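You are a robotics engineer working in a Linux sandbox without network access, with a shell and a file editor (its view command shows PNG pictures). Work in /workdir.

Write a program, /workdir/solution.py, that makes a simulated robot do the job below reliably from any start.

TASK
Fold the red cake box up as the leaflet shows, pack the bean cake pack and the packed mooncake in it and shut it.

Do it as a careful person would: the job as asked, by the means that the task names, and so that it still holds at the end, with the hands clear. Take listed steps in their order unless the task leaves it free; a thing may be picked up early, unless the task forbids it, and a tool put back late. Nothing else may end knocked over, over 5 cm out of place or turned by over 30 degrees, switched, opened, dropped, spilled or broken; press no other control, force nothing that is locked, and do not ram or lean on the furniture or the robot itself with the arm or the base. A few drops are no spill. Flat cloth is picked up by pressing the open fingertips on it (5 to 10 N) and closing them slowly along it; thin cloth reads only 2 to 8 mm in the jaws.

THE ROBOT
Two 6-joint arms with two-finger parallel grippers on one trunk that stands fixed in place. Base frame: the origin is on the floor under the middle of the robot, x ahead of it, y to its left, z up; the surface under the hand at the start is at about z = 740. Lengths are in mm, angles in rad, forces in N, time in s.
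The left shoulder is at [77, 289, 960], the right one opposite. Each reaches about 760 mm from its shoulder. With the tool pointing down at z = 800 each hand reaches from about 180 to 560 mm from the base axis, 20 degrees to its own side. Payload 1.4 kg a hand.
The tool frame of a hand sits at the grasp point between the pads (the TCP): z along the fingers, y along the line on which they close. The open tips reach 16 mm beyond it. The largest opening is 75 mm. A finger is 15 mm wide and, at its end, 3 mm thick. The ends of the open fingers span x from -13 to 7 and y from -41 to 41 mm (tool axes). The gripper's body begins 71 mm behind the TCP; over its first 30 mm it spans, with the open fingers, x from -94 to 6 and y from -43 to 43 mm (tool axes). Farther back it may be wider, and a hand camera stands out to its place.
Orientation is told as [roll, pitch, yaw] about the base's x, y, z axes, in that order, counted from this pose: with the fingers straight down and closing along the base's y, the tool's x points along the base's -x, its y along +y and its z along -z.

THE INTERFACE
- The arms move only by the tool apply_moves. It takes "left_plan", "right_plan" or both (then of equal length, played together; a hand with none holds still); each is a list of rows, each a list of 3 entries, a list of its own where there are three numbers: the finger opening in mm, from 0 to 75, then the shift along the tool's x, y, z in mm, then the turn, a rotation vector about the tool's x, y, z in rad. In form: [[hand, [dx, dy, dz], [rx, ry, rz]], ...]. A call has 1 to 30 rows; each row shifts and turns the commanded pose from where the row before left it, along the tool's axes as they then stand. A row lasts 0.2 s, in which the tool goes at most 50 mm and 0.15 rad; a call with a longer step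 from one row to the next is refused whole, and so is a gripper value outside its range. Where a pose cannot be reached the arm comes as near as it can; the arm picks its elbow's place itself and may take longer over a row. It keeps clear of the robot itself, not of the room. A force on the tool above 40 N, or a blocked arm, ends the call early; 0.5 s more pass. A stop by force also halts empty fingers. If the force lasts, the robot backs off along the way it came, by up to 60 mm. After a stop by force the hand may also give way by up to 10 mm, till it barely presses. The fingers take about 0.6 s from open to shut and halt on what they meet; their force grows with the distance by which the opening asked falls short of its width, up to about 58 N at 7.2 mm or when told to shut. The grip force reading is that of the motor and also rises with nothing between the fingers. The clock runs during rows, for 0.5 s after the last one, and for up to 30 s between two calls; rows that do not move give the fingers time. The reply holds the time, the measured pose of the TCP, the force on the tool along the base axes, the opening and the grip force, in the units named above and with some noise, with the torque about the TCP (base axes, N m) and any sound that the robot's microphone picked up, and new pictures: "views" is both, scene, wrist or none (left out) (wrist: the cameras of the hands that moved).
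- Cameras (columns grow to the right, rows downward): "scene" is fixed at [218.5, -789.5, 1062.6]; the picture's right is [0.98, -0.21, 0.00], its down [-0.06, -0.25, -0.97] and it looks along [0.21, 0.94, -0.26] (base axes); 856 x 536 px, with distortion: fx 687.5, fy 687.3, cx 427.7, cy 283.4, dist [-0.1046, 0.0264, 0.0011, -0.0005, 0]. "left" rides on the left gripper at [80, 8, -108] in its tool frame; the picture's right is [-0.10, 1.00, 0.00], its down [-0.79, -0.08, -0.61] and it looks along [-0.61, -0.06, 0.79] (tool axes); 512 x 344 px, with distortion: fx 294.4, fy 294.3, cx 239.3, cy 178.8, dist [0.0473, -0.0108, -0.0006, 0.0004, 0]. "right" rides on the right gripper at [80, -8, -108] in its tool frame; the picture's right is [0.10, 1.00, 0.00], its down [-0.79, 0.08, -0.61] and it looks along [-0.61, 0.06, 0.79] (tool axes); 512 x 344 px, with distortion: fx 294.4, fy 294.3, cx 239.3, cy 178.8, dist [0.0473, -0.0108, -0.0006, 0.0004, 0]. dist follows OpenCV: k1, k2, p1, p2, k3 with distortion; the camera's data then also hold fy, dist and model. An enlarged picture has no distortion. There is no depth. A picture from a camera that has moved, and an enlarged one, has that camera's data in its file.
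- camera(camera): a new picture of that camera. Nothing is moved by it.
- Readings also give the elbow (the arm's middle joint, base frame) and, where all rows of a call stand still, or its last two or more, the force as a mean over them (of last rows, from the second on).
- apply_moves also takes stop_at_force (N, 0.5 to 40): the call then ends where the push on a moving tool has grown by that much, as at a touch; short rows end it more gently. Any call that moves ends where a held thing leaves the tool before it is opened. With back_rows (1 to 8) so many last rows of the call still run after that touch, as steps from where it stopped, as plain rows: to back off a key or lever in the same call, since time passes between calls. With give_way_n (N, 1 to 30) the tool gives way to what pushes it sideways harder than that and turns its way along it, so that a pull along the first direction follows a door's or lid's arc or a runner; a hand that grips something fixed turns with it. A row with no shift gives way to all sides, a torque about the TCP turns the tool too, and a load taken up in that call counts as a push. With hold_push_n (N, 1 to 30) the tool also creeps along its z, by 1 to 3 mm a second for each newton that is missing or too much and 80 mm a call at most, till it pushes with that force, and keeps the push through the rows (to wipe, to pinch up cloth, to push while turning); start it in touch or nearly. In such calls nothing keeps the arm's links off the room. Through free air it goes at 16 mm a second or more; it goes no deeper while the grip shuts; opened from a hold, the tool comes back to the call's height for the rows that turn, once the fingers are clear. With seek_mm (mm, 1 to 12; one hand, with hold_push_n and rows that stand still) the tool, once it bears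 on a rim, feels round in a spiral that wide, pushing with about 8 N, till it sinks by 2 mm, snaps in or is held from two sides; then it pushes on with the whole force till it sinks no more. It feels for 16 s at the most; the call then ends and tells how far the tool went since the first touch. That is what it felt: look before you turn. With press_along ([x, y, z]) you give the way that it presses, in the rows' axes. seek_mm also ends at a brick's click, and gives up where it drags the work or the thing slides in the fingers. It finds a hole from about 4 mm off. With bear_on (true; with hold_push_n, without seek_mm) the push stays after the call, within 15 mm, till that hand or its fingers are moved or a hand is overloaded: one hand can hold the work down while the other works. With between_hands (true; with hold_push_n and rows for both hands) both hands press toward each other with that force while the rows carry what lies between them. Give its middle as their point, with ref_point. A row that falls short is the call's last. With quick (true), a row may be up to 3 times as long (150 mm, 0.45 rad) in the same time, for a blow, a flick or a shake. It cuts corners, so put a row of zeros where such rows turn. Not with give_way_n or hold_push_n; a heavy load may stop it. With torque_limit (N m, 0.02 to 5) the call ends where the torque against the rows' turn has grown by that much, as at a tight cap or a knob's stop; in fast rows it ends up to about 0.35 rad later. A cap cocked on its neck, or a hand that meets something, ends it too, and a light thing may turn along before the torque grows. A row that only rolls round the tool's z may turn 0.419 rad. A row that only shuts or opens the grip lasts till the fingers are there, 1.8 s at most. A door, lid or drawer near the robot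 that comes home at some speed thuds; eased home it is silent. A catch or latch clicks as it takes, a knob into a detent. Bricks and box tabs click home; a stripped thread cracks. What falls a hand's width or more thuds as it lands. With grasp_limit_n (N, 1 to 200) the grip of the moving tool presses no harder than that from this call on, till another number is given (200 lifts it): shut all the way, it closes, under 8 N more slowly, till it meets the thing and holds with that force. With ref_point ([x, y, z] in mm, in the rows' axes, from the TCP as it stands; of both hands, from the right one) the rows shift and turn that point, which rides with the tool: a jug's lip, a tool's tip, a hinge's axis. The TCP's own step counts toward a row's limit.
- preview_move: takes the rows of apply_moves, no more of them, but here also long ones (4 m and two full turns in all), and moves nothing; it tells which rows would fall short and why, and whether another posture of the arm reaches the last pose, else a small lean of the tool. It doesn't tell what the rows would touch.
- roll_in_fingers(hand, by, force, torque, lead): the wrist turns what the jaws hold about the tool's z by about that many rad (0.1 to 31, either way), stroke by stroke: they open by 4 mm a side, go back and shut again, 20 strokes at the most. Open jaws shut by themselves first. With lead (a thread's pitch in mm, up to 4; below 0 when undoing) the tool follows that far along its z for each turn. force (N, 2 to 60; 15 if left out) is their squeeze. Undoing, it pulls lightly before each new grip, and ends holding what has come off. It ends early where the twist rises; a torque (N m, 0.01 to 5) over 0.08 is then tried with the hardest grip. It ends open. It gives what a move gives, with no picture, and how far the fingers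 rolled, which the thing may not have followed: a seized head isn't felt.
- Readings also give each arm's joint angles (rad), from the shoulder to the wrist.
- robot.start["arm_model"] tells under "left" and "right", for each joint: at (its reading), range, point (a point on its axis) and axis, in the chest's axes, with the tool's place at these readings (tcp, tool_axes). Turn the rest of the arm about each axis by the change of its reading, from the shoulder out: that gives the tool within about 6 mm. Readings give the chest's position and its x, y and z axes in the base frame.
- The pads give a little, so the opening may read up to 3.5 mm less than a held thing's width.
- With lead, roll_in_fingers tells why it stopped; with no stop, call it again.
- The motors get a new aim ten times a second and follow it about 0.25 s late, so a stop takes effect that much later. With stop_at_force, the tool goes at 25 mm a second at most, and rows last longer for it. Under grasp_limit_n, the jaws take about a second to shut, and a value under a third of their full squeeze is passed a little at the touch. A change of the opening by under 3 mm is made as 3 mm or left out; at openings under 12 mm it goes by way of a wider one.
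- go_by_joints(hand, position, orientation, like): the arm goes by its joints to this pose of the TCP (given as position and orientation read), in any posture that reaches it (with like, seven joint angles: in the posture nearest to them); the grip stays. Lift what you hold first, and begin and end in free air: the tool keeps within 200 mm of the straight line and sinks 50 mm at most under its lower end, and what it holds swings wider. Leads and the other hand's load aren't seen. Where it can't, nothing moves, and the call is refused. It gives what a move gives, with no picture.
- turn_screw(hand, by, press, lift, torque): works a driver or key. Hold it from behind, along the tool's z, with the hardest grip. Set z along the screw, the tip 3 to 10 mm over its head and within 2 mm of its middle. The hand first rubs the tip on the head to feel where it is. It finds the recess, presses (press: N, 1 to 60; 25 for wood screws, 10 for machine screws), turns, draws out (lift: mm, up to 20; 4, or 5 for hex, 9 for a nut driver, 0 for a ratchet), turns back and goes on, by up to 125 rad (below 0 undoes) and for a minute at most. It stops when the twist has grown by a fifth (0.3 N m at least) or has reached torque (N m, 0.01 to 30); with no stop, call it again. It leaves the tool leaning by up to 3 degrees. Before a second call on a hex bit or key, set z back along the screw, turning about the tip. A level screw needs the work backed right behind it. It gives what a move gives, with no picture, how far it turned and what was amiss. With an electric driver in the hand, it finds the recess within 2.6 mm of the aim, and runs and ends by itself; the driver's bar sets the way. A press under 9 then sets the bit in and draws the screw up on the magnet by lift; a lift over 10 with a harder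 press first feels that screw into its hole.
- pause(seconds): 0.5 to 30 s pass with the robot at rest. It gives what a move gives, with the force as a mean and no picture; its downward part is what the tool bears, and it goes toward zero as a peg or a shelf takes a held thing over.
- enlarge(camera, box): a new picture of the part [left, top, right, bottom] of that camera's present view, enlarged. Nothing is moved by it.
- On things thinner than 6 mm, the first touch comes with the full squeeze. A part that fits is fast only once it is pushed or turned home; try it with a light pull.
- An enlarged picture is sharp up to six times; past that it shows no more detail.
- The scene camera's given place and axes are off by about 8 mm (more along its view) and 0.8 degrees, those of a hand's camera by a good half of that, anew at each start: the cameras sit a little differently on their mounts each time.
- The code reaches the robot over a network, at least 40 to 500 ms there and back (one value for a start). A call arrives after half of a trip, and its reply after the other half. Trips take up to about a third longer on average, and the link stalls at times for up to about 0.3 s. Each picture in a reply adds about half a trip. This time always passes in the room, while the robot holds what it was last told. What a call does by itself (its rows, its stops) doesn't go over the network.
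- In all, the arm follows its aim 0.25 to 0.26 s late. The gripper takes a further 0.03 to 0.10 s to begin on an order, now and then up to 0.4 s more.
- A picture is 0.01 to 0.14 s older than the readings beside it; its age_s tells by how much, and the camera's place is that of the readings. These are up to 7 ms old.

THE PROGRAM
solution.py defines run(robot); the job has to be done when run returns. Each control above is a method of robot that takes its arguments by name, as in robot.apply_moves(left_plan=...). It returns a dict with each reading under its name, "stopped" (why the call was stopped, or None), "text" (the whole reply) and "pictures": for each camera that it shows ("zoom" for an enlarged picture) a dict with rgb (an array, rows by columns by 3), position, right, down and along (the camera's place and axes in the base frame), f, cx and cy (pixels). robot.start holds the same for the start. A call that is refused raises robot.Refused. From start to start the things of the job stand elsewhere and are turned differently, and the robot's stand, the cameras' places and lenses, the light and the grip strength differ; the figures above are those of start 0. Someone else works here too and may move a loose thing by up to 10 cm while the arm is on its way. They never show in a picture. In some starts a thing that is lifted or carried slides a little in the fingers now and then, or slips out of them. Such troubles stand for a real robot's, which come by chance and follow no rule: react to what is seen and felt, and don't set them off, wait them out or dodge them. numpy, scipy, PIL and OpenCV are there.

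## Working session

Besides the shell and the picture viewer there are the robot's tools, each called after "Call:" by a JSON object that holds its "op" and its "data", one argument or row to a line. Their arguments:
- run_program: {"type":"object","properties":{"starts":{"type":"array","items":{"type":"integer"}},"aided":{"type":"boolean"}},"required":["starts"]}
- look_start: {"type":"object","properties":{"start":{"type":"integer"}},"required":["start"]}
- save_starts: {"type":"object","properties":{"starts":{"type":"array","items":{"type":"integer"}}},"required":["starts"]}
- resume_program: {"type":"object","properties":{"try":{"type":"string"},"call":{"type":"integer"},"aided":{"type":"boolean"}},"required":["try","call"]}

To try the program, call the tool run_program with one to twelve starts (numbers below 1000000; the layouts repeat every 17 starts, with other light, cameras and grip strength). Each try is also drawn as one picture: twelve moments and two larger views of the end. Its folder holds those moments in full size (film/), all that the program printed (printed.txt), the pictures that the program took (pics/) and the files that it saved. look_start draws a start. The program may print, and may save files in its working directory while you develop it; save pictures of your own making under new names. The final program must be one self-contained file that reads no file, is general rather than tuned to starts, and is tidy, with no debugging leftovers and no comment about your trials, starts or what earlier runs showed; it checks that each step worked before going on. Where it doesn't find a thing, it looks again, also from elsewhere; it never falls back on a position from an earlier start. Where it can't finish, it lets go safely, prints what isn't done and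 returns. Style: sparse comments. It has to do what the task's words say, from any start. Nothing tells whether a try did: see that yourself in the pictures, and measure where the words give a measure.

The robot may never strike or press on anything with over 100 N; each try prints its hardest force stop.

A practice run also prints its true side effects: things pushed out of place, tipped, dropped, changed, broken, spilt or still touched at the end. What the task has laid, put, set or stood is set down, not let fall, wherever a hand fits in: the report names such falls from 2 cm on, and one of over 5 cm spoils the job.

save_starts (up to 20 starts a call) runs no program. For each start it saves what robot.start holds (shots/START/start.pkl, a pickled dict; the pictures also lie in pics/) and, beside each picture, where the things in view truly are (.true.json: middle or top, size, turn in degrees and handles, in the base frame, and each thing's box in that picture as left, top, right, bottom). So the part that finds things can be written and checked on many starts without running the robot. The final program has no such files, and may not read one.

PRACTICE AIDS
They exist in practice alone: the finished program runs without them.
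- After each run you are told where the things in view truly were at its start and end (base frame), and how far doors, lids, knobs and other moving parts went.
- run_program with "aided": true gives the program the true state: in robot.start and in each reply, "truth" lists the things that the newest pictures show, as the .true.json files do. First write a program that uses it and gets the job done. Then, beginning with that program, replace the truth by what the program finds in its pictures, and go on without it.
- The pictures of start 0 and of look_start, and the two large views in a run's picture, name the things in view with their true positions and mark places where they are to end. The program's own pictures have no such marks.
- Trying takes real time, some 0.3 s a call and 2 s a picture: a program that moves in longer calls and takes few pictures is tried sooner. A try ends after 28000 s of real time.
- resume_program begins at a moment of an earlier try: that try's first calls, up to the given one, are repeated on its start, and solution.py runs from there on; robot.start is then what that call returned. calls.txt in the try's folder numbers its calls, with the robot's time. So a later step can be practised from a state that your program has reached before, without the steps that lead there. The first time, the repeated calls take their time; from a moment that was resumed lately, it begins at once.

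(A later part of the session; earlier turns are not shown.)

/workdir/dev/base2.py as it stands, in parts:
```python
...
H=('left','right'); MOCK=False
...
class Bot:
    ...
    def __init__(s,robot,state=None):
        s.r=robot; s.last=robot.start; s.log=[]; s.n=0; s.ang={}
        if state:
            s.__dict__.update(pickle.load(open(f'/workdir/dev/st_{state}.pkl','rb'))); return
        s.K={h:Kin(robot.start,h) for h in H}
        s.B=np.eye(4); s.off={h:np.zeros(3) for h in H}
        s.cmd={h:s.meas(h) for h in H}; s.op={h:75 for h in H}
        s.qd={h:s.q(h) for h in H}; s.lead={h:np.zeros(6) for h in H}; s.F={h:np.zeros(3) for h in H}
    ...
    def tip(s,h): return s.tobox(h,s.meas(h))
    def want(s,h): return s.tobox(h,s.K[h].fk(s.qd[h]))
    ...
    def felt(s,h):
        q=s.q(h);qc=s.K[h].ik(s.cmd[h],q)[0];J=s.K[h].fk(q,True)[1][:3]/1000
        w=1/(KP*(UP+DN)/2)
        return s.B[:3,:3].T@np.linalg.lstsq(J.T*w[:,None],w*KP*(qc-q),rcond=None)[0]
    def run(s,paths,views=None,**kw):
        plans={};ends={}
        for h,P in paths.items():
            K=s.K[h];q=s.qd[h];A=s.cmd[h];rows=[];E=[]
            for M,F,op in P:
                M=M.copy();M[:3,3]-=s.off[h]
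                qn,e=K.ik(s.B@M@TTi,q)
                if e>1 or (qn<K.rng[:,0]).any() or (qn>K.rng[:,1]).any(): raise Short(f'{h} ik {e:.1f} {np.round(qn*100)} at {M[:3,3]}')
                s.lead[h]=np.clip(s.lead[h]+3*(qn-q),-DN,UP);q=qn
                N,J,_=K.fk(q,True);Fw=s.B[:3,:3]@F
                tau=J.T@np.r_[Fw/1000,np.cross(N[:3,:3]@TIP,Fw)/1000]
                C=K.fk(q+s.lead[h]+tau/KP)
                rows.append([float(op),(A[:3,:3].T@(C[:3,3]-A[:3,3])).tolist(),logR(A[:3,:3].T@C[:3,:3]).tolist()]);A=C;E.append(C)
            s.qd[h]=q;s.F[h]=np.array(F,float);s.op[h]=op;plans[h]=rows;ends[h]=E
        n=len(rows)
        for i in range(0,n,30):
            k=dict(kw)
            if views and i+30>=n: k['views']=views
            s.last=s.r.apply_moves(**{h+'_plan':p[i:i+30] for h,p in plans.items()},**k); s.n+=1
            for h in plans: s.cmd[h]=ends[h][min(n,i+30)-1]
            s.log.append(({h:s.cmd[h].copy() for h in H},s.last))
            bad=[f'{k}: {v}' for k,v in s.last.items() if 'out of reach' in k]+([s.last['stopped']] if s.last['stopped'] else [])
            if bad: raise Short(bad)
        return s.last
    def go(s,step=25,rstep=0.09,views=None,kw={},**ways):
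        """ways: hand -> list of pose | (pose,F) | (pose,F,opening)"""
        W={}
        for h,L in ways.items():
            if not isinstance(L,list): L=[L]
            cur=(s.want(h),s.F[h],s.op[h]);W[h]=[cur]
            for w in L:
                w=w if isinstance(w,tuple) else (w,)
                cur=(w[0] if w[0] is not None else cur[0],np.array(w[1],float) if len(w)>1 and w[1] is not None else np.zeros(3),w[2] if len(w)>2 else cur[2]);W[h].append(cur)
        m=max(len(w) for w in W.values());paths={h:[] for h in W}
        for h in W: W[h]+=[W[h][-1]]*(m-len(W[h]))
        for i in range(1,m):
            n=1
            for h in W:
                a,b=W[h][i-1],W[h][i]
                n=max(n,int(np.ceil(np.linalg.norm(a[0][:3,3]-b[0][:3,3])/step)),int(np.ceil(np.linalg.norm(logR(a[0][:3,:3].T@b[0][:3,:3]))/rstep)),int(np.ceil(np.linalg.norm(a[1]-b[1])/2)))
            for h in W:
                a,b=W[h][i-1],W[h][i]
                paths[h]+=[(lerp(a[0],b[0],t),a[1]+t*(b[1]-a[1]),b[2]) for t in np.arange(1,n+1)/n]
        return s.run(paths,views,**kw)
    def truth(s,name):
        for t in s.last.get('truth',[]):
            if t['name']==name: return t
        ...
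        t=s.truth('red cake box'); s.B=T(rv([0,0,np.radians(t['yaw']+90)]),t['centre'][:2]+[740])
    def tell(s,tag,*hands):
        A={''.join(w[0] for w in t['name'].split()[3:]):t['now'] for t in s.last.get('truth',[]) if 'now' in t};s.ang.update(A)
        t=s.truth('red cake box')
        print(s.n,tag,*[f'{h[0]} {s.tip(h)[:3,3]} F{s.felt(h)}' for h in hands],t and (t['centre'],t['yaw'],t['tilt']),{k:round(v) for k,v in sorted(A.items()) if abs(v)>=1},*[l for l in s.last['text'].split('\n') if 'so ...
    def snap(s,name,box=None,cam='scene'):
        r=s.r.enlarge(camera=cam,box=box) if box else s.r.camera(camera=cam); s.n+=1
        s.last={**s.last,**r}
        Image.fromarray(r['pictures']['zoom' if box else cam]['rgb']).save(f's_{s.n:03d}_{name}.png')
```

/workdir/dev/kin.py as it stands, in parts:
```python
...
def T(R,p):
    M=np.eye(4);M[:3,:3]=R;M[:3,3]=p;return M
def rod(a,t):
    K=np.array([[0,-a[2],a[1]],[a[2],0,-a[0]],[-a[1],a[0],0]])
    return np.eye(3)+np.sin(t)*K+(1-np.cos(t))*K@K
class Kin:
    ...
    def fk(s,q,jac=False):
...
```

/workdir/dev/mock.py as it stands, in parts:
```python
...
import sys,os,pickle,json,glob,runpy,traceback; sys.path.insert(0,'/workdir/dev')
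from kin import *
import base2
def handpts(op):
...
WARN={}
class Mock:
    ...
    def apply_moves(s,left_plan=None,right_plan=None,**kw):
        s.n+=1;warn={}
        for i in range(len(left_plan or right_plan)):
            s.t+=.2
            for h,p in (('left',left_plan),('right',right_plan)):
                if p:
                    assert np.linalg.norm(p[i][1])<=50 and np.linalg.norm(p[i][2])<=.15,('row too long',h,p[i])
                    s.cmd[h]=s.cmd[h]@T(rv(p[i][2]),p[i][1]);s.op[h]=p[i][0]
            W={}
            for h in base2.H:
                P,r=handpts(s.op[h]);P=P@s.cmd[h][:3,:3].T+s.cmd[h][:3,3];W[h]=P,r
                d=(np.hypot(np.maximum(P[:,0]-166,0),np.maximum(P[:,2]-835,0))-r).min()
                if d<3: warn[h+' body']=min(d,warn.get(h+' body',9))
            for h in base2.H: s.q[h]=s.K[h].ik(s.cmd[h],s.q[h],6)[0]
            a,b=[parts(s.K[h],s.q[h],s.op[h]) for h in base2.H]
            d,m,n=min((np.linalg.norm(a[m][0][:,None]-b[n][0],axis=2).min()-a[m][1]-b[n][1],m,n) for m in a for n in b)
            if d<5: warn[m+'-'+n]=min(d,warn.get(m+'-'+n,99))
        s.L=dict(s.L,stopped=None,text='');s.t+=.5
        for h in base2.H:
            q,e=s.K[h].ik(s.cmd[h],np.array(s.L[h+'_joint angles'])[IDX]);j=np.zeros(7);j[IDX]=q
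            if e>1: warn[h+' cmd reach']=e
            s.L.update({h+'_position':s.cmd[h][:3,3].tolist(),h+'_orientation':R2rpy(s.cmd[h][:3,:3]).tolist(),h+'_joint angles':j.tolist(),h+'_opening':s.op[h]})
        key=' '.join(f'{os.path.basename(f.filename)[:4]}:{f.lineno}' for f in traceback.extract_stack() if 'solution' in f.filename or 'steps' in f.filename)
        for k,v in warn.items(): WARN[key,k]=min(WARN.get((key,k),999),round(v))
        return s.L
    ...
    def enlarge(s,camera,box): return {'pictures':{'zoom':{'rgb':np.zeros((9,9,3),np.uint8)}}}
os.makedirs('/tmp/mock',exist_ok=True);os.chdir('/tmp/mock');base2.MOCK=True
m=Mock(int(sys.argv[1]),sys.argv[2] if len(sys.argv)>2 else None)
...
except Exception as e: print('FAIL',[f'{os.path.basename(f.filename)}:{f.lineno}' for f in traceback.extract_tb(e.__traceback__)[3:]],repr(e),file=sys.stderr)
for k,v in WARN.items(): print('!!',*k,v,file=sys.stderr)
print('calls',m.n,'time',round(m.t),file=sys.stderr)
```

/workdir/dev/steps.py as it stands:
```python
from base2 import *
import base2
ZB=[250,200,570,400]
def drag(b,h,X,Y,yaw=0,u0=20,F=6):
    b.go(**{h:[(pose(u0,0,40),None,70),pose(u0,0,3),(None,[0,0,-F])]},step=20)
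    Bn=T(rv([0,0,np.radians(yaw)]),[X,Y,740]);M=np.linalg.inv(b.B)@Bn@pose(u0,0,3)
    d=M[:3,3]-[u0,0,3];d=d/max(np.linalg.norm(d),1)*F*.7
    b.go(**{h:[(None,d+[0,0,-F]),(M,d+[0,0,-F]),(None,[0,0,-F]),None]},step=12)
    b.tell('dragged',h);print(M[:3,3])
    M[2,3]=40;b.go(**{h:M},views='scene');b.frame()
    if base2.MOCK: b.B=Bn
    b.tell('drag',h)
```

```bash
cd /workdir
cat > dev/boxm.py <<'E'
import numpy as np
from kin import *
def rect(u0,u1,v0,v1): return [(u0,v0),(u1,v0),(u1,v1),(u0,v1)]
def mirror(P,su=1,sv=1): return [(u*su,v*sv) for u,v in P]
EAR=[(64.5,85),(127,85),(124.5,115),(111,140),(67.5,140),(64.5,137)]
WING=[(131,77),(243,77),(218,133),(180,133),(165,124),(150,112),(138,98),(132,86)]
TUCK=[(249.5,-72),(290,-72),(299.5,-69),(307,-62),(309.5,-52),(309.5,52),(307,62),(299.5,69),(290,72),(249.5,72)]
# name: parent, point on hinge (u,v), outward direction, outline in the flat blank
PAN={'base':(None,None,None,rect(-61.5,61.5,-88.2,88.2)),
 'front':('base',(-61.5,0),(-1,0),rect(-129.3,-61.5,-85,85)),
 'back':('base',(61.5,0),(1,0),rect(61.5,129.6,-85,85)),
 'lid':('back',(129.6,0),(1,0),rect(129.6,249.5,-77,77)),
 'tuck':('lid',(249.5,0),(1,0),TUCK)}
for _n,_s in (('l',1),('r',-1)):
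    PAN[_n+'fe']=('front',(0,85*_s),(0,_s),mirror(EAR,-1,_s))
    PAN[_n+'be']=('back',(0,85*_s),(0,_s),mirror(EAR,1,_s))
    PAN[_n+'wing']=('lid',(0,77*_s),(0,_s),mirror(WING,1,_s))
    PAN[_n+'out']=('base',(0,88.2*_s),(0,_s),mirror(rect(-62.7,62.7,88.2,156.3),1,_s))
    PAN[_n+'top']=(_n+'out',(0,156.3*_s),(0,_s),mirror(rect(-60,60,156.3,163.1),1,_s))
    PAN[_n+'in']=(_n+'top',(0,163.1*_s),(0,_s),mirror([(-58.5,163.1),(58.5,163.1),(55.5,227.5),(-55.5,227.5)],1,_s))
TRUTH={'front wall':'front','back wall':'back','lid':'lid','tuck flap':'tuck'}
for _n,_w in (('l','left'),('r','right')):
    TRUTH.update({_w+' front ear':_n+'fe',_w+' back ear':_n+'be',_w+' lid wing':_n+'wing',_w+' outer wall':_n+'out',_w+' wall top':_n+'top',_w+' inner wall':_n+'in'})
def frames(A):
    """flat-blank coordinates (mid plane z=0) -> box frame"""
    F={'base':T(np.eye(3),[0,0,1.5])}
    for n,(par,p,d,_) in PAN.items():
        if par:
            R=rod(np.array([d[1],-d[0],0.]),np.radians(A.get(n,0)));p=np.array([*p,0.])
            F[n]=F[par]@T(R,p-R@p)
    return F
def pt(A,n,u,v,w=0): return (frames(A)[n]@[u,v,w,1])[:3]
def sdist(P,poly):
    poly=np.array(poly,float);a=poly;b=np.roll(poly,-1,0);e=b-a
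    d=P[:,None,:2]-a;t=np.clip((d*e).sum(2)/(e*e).sum(1),0,1);r=np.linalg.norm(d-t[...,None]*e,axis=2).min(1)
    c=e[:,0]*d[...,1]-e[:,1]*d[...,0];ins=(c>=0).all(1)|(c<=0).all(1)
    return np.hypot(np.where(ins,0,r),P[:,2])-1.5
def hand(op):
    """tool-frame points: part -> (points, radius)"""
    f=[]
    for h in np.arange(0,76,4):
        t=3+.2*h if h<20 else 7+(h-20)*.35; x0=-7-.37*h if h<16 else -13-(h-16)*1.3
        for x in np.linspace(x0,6,int((6-x0)/5)+2):
            for y in (0,t/2,t):
                f+=[(x,s*(op/2+y),16-h) for s in (1,-1)]
    f=np.array(f);g=np.mgrid[-94:7:6.25,-43:44:7.16,-101:-70:7.5].reshape(3,-1).T
    return dict(tip=(f[f[:,2]>-5],0),fing=(f[f[:,2]<=-5],0),body=(g,0),cam=(np.array([[80.,0,-108]]),20),stick=(np.linspace([6,0,-100],[75,0,-115],10),7),
       j6=(np.linspace([-44,0,-110],[-44,0,-240],14),32))
def clear(K,q,op,B,A):
    M,J,P=K.fk(q,True);M=np.linalg.inv(B)@M;H={k:(p@M[:3,:3].T+M[:3,3],r) for k,(p,r) in hand(op).items()}
    Bi=np.linalg.inv(B);w=(M@[-44,0,-166,1])[:3];ax=Bi[:3,:3]@J[3:,4];ax=ax*np.sign(ax@(w-(Bi@[*P[0],1])[:3]))
    H['j5']=(np.linspace(w,w+60*ax,6),32);F=frames(A);o={}
    for k,(p,r) in H.items():
        o[k,'table']=p[:,2].min()-r
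        for n,f in F.items(): o[k,n]=sdist((p-f[:3,3])@f[:3,:3],PAN[n][3]).min()-r
    return o
E
python3 - <<'E'
s=open('/workdir/dev/base2.py').read()
s=s.replace("from kin import *","from kin import *\nfrom boxm import *")
s=s[:s.index("    def tell(")]+'''    def tell(s,tag,*hands):
        A={TRUTH[t['name'][13:]]:t['now'] for t in s.last.get('truth',[]) if 'now' in t}
        if not MOCK: s.ang.update(A)
        t=s.truth('red cake box')
        print(s.n,tag,*[f'{h[0]}{s.tip(h)[:3,3].round()} F{s.felt(h)}' for h in hands],t and (*[round(x) for x in t['centre'][:2]],round(t['yaw']+90),t['tilt']),' '.join(f'{k}:{round(v)}' for k,v in sorted(A.items()) if abs(v)>=2),*s.heard); s.heard=[]
'''+s[s.index("    def snap("):]
s=s.replace("s.n=0; s.ang={}","s.n=0; s.ang={}; s.heard=[]; s.skip=set()")
s=s.replace("""            bad=[f""","""            s.heard+=[l for l in s.last['text'].split('\\n') if 'sound' in l or 'hear' in l or 'click' in l]
            bad=[f""")
# waypoints may carry the expected fold angles (4th entry) for the dry run's clearance check
s=s.replace("for M,F,op in P:","for M,F,op,An in P:")
s=s.replace("                s.lead[h]=np.clip","                if MOCK: MOCK(K,qn,op,s.B,An,h)\n                s.lead[h]=np.clip")
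s=s.replace("cur=(s.want(h),s.F[h],s.op[h]);W[h]=[cur]","cur=(s.want(h),s.F[h],s.op[h],dict(s.ang));W[h]=[cur]")
s=s.replace("w[2] if len(w)>2 else cur[2]);W[h].append(cur)","w[2] if len(w)>2 and w[2] is not None else cur[2],{**cur[3],**w[3]} if len(w)>3 else cur[3]);W[h].append(cur)")
s=s.replace("a[1]+t*(b[1]-a[1]),b[2]) for","a[1]+t*(b[1]-a[1]),a[2]+t*(b[2]-a[2]) if smooth else b[2],{k:a[3].get(k,0)+t*(v-a[3].get(k,0)) for k,v in b[3].items()}) for")
s=s.replace("views=None,kw={},**ways","views=None,kw={},smooth=False,**ways")
s=s.replace("        return s.run(paths,views,**kw)","        for h in W: s.ang.update({k:v for k,v in W[h][-1][3].items() if v!=W[h][0][3].get(k)})\n        return s.run(paths,views,**kw)")
open('/workdir/dev/base2.py','w').write(s)
s=open('/workdir/dev/mock.py').read()
s=s.replace("base2.MOCK=True","base2.MOCK=check").replace("os.makedirs('/tmp/mock'","""def where(): return ' '.join(f'{f.name[:6]}:{f.lineno}' for f in traceback.extract_stack() if 'solution' in f.filename or 'steps' in f.filename)
def check(K,q,op,B,A,h):
    for (a,n),d in base2.clear(K,q,op,B,A).items():
        if d<(-2.5 if a=='tip' else 1 if a=='fing' else 6): k=(where(),f'{h[0]} {a}-{n}');WARN[k]=min(WARN.get(k,99),round(d))
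os.makedirs('/tmp/mock'""")
s=s.replace("key=' '.join(f'{os.path.basename(f.filename)[:4]}:{f.lineno}' for f in traceback.extract_stack() if 'solution' in f.filename or 'steps' in f.filename)","key=where()")
s=s.replace("for k,v in WARN.items(): print('!!',*k,v,file=sys.stderr)","""G={}
for (w,k),v in WARN.items(): G.setdefault(w,[]).append(f'{k} {v}')
for w,L in G.items(): print('!!',w,'|',', '.join(L),file=sys.stderr)""")
open('/workdir/dev/mock.py','w').write(s)
E
python3 - <<'E'
import json
j=json.load(open('/workdir/shots/11/pics/000_scene.true.json'));L=j if isinstance(j,list) else j['things']
for t in L[:6]: print(t)
E
time python3 dev/mock.py 11
```

```text
{'name': 'red cake box', 'centre': [298.0, -2.0, 741.0], 'size': [176.0, 123.0, 3.0], 'yaw': -90.0, 'tilt': 0, 'foot_top_z': [740.0, 743.0], 'box': [419, 343, 507, 386]}
{'name': 'bean cake pack', 'centre': [460.0, -225.0, 750.0], 'size': [75.0, 48.0, 20.0], 'yaw': -129.0, 'tilt': 0, 'foot_top_z': [740.0, 760.0], 'box': [401, 304, 440, 324]}
{'name': 'red cake box inside', 'top': [302.0, -2.0, 743.0], 'size': [132.0, 96.0], 'yaw': -90.0}
{'name': 'packed mooncake', 'centre': [354.0, -341.0, 751.0], 'size': [55.0, 55.0, 22.0], 'yaw': 140.0, 'tilt': 0, 'foot_top_z': [740.0, 762.0], 'box': [464, 295, 496, 312]}
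{'name': 'red cake box left inner wall', 'centre': [296.0, 195.0, 741.0], 'handles': [[296.0, 221.0, 741.0]], 'moves': 'turns', 'axis': [1.0, 0.01, 0.0], 'pivot': [296.0, 161.0, 741.0], 'now': 0.0, 'shut_open': [90.0, 0.0], 'box': [394, 395, 475, 424]}
{'name': 'red cake box right inner wall', 'centre': [299.0, -198.0, 741.0], 'handles': [[299.0, -224.0, 741.0]], 'moves': 'turns', 'axis': [-1.0, -0.01, 0.0], 'pivot': [299.0, -165.0, 741.0], 'now': 0.0, 'shut_open': [90.0, 0.0], 'box': [458, 321, 518, 337]}!! run:18 | l tip-table -16
!! run:22 | l tip-table -26, l fing-lwing -1, l fing-table -5, l fing-lid -1
!! run:23 | l tip-table -16
!! run:24 | l tip-table -10
calls 58 time 140

real	0m12.402s
user	0m12.446s
sys	0m0.088s
```

```bash
cd /workdir; ls; ls dev runs; cat solution.py
```

```text
dev
pics
runs
shots
solution.py
start0
dev:
__pycache__
base0.py
base1.py
base2.py
boxm.py
cam0.py
exp_lift.py
fit_outline.py
kin.py
mock.py
sheet.py
st_d0.pkl
st_d3.pkl
st_e1.pkl
steps.py

runs:
002_start1
003_start0
004_start0
005_start0
006_start0
007_start0
008_start0
009_start0
010_start0
011_start0
012_start0
013_start0
014_start0
015_start0
016_start0
017_start0
018_start0
019_start3
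020_start3
021_start3
022_start3
023_start3
024_start11
import sys; sys.path.insert(0,'/workdir/dev')
from steps import *
def run(robot):
    b=Bot(robot); b.frame(); h='left'; U=198; L=56; HV=77
    def at(r,z,lean): return pose(U,HV+r,z,0,0,-lean)@T(np.eye(3),[0,-Y,0])
    def P(): 
        p=(b.tip(h)@T(np.eye(3),[0,Y,0]))[:3,3];return np.array([p[1]-HV,p[2]])
    def A(): 
        t=b.truth('red cake box left lid wing'); return t['now'] if t else -99
    def FF(): return b.felt(h)[1:]*[-1,1]
    Y=0
    b.go(left=(at(66,60,0),None,0),right=(pose(190,-20,40,0,-10,40),None,0))
    b.go(right=[pose(190,-20,3,0,-10,40),(None,[0,0,-16])],step=10,views='both')
    V=[(0,-3,-3,3,6),(0,-3,8,3,6),(50,9,9,3,6),(0,-3,-3,3,3.5),(0,-3,8,3,3.5),(50,9,9,3,3.5),(0,-3,18,3,6),(50,9,25,3,6)]
    for op,l0,l1,fd,fp in V+V[:3]:
        Y=op/2 if op else -3
        b.go(left=[(at(64,15,l0),None,op),at(64,3,l0),(at(64,0,l0),[0,0,-fd])],step=6); z0=P()[1]; print(op,l0,l1,fp,'down',P(),FF(),end=' ')
        b.go(left=[(at(L-3,z0,l0),[0,-3,-fd]),(None,[0,-7,-fd])],step=4); r0,z1=P(); print('edge',P(),FF(),end=' ')
        def arc(a):
            a=np.radians(a);ft=min(a*4.5,1.5)
            return at(r0-L+L*np.cos(a),z1+L*np.sin(a),l1),[0,-fp*np.cos(a)-ft*np.sin(a),-fp*np.sin(a)+ft*np.cos(a)]
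        b.go(left=[(at(r0,z1,l1),[0,-fp,-fd]),arc(0),arc(4),arc(8)],step=3,rstep=.05); print('|',P(),FF(),A(),end=' ')
        b.go(left=[arc(12),arc(16)],step=3); print('|',P(),FF(),A(),end=' ')
        b.go(left=[at(66,z1+L*.28,l1),at(66,15,l0)]); c=b.truth('red cake box'); print('rest',A(),c['centre'][:2],c['yaw'])
    b.go(left=at(70,100,0),right=[None,pose(190,-20,60,0,-10,40)])
```

```bash
cd /workdir; cat dev/kin.py dev/base2.py
```

```text
import numpy as np
from scipy.spatial.transform import Rotation as Rot
R0=np.diag([-1.,1,-1])
IDX=[0,1,3,4,5,6]
def rpy2R(o): return Rot.from_euler('xyz',o).as_matrix()@R0
def R2rpy(R): return Rot.from_matrix(R@R0).as_euler('xyz')
def rv(v): return Rot.from_rotvec(v).as_matrix()
def logR(R): return Rot.from_matrix(R).as_rotvec()
def T(R,p):
    M=np.eye(4);M[:3,:3]=R;M[:3,3]=p;return M
def rod(a,t):
    K=np.array([[0,-a[2],a[1]],[a[2],0,-a[0]],[-a[1],a[0],0]])
    return np.eye(3)+np.sin(t)*K+(1-np.cos(t))*K@K
class Kin:
    def __init__(s,start,h):
        m=start['arm_model'][h]
        C=np.array(start['chest axes']).T; c=np.array(start['chest position'])
        s.q0=np.array(m['at'])[IDX]; s.rng=np.array(m['range'])[IDX]
        s.pt=np.array(m['point'])[IDX]@C.T+c
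        ax=np.array(m['axis'])[IDX]@C.T; s.ax=ax/np.linalg.norm(ax,axis=1)[:,None]
        s.T0=T(Rot.from_matrix(C@np.array(m['tool_axes']).T).as_matrix(),C@m['tcp']+c)
    def fk(s,q,jac=False):
        R=np.eye(3);p=np.zeros(3);A=[];P=[]
        for i in range(6):
            A.append(R@s.ax[i]);P.append(R@s.pt[i]+p)
            r=rod(s.ax[i],q[i]-s.q0[i])
            p=p+R@(s.pt[i]-r@s.pt[i]);R=R@r
        M=T(R,p)@s.T0
        if not jac: return M
        A=np.array(A);P=np.array(P)
        return M,np.vstack([np.cross(A,M[:3,3]-P).T,A.T]),P
    def ik(s,M,q,n=30):
        q=np.array(q,float)
        for _ in range(n):
            N,J,_p=s.fk(q,True)
            e=np.r_[M[:3,3]-N[:3,3],200*logR(M[:3,:3]@N[:3,:3].T)]
            if np.abs(e).max()<1e-3: break
            J[3:]*=200
            d=np.linalg.solve(J.T@J+4*np.eye(6),J.T@e)
            q+=d*min(1,0.4/np.abs(d).max())
        return q,np.linalg.norm(e)
import numpy as np, pickle
from kin import *
from boxm import *
from PIL import Image
np.set_printoptions(precision=1,suppress=True,linewidth=200)
H=('left','right'); MOCK=False
KP=np.array([80,80,80,10,10,10.])
UP=np.array([5,10,8,7,8,6])*1e-3; DN=np.array([5,16,6,10,7,7])*1e-3
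TIP=np.array([-1.,0,16])
class Short(Exception): pass
def lerp(A,B,t): return T(A[:3,:3]@rv(t*logR(A[:3,:3].T@B[:3,:3])),A[:3,3]+t*(B[:3,3]-A[:3,3]))
def pose(x,y,z,yaw=0,pitch=0,roll=0):
    return T(rpy2R(np.radians([roll,pitch,yaw])),[x,y,z])
TT=T(np.eye(3),TIP); TTi=np.linalg.inv(TT)
class Bot:
    """poses are those of the fingertip, in the frame s.B"""
    def __init__(s,robot,state=None):
        s.r=robot; s.last=robot.start; s.log=[]; s.n=0; s.ang={}; s.heard=[]; s.skip=set()
        if state:
            s.__dict__.update(pickle.load(open(f'/workdir/dev/st_{state}.pkl','rb'))); return
        s.K={h:Kin(robot.start,h) for h in H}
        s.B=np.eye(4); s.off={h:np.zeros(3) for h in H}
        s.cmd={h:s.meas(h) for h in H}; s.op={h:75 for h in H}
        s.qd={h:s.q(h) for h in H}; s.lead={h:np.zeros(6) for h in H}; s.F={h:np.zeros(3) for h in H}
    def save(s,name):
        if MOCK: return
        s.last={k:v for k,v in s.last.items() if k!='pictures'}
        pickle.dump({k:v for k,v in s.__dict__.items() if k not in('r','log')},open(f'/workdir/dev/st_{name}.pkl','wb')); print('saved',name,'call',s.n)
    def meas(s,h): return T(rpy2R(s.last[h+'_orientation']),s.last[h+'_position'])
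    def tobox(s,h,M):
        M=np.linalg.inv(s.B)@M@TT; M[:3,3]+=s.off[h]; return M
    def tip(s,h): return s.tobox(h,s.meas(h))
    def want(s,h): return s.tobox(h,s.K[h].fk(s.qd[h]))
    def q(s,h): return s.K[h].ik(s.meas(h),np.array(s.last[h+'_joint angles'])[IDX])[0]
    def felt(s,h):
        q=s.q(h);qc=s.K[h].ik(s.cmd[h],q)[0];J=s.K[h].fk(q,True)[1][:3]/1000
        w=1/(KP*(UP+DN)/2)
        return s.B[:3,:3].T@np.linalg.lstsq(J.T*w[:,None],w*KP*(qc-q),rcond=None)[0]
    def run(s,paths,views=None,**kw):
        plans={};ends={}
        for h,P in paths.items():
            K=s.K[h];q=s.qd[h];A=s.cmd[h];rows=[];E=[]
            for M,F,op,An in P:
                M=M.copy();M[:3,3]-=s.off[h]
                qn,e=K.ik(s.B@M@TTi,q)
                if e>1 or (qn<K.rng[:,0]).any() or (qn>K.rng[:,1]).any(): raise Short(f'{h} ik {e:.1f} {np.round(qn*100)} at {M[:3,3]}')
                if MOCK: MOCK(K,qn,op,s.B,An,h)
                s.lead[h]=np.clip(s.lead[h]+3*(qn-q),-DN,UP);q=qn
                N,J,_=K.fk(q,True);Fw=s.B[:3,:3]@F
                tau=J.T@np.r_[Fw/1000,np.cross(N[:3,:3]@TIP,Fw)/1000]
                C=K.fk(q+s.lead[h]+tau/KP)
                rows.append([float(op),(A[:3,:3].T@(C[:3,3]-A[:3,3])).tolist(),logR(A[:3,:3].T@C[:3,:3]).tolist()]);A=C;E.append(C)
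            s.qd[h]=q;s.F[h]=np.array(F,float);s.op[h]=op;plans[h]=rows;ends[h]=E
        n=len(rows)
        for i in range(0,n,30):
            k=dict(kw)
            if views and i+30>=n: k['views']=views
            s.last=s.r.apply_moves(**{h+'_plan':p[i:i+30] for h,p in plans.items()},**k); s.n+=1
            for h in plans: s.cmd[h]=ends[h][min(n,i+30)-1]
            s.log.append(({h:s.cmd[h].copy() for h in H},s.last))
            s.heard+=[l for l in s.last['text'].split('\n') if 'sound' in l or 'hear' in l or 'click' in l]
            bad=[f'{k}: {v}' for k,v in s.last.items() if 'out of reach' in k]+([s.last['stopped']] if s.last['stopped'] else [])
            if bad: raise Short(bad)
        return s.last
    def go(s,step=25,rstep=0.09,views=None,kw={},smooth=False,**ways):
        """ways: hand -> list of pose | (pose,F) | (pose,F,opening)"""
        W={}
        for h,L in ways.items():
            if not isinstance(L,list): L=[L]
            cur=(s.want(h),s.F[h],s.op[h],dict(s.ang));W[h]=[cur]
            for w in L:
                w=w if isinstance(w,tuple) else (w,)
                cur=(w[0] if w[0] is not None else cur[0],np.array(w[1],float) if len(w)>1 and w[1] is not None else np.zeros(3),w[2] if len(w)>2 and w[2] is not None else cur[2],{**cur[3],**w[3]} if len(w)>3 else cur[3]);W[h].append(cur)
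        m=max(len(w) for w in W.values());paths={h:[] for h in W}
        for h in W: W[h]+=[W[h][-1]]*(m-len(W[h]))
        for i in range(1,m):
            n=1
            for h in W:
                a,b=W[h][i-1],W[h][i]
                n=max(n,int(np.ceil(np.linalg.norm(a[0][:3,3]-b[0][:3,3])/step)),int(np.ceil(np.linalg.norm(logR(a[0][:3,:3].T@b[0][:3,:3]))/rstep)),int(np.ceil(np.linalg.norm(a[1]-b[1])/2)))
            for h in W:
                a,b=W[h][i-1],W[h][i]
                paths[h]+=[(lerp(a[0],b[0],t),a[1]+t*(b[1]-a[1]),a[2]+t*(b[2]-a[2]) if smooth else b[2],{k:a[3].get(k,0)+t*(v-a[3].get(k,0)) for k,v in b[3].items()}) for t in np.arange(1,n+1)/n]
        for h in W: s.ang.update({k:v for k,v in W[h][-1][3].items() if v!=W[h][0][3].get(k)})
        return s.run(paths,views,**kw)
    def truth(s,name):
        for t in s.last.get('truth',[]):
            if t['name']==name: return t
    def frame(s):
        t=s.truth('red cake box'); s.B=T(rv([0,0,np.radians(t['yaw']+90)]),t['centre'][:2]+[740])
    def tell(s,tag,*hands):
        A={TRUTH[t['name'][13:]]:t['now'] for t in s.last.get('truth',[]) if 'now' in t}
        if not MOCK: s.ang.update(A)
        t=s.truth('red cake box')
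        print(s.n,tag,*[f'{h[0]}{s.tip(h)[:3,3].round()} F{s.felt(h)}' for h in hands],t and (*[round(x) for x in t['centre'][:2]],round(t['yaw']+90),t['tilt']),' '.join(f'{k}:{round(v)}' for k,v in sorted(A.items()) if abs(v)>=2),*s.heard); s.heard=[]
    def snap(s,name,box=None,cam='scene'):
        r=s.r.enlarge(camera=cam,box=box) if box else s.r.camera(camera=cam); s.n+=1
        s.last={**s.last,**r}
        Image.fromarray(r['pictures']['zoom' if box else cam]['rgb']).save(f's_{s.n:03d}_{name}.png')
```

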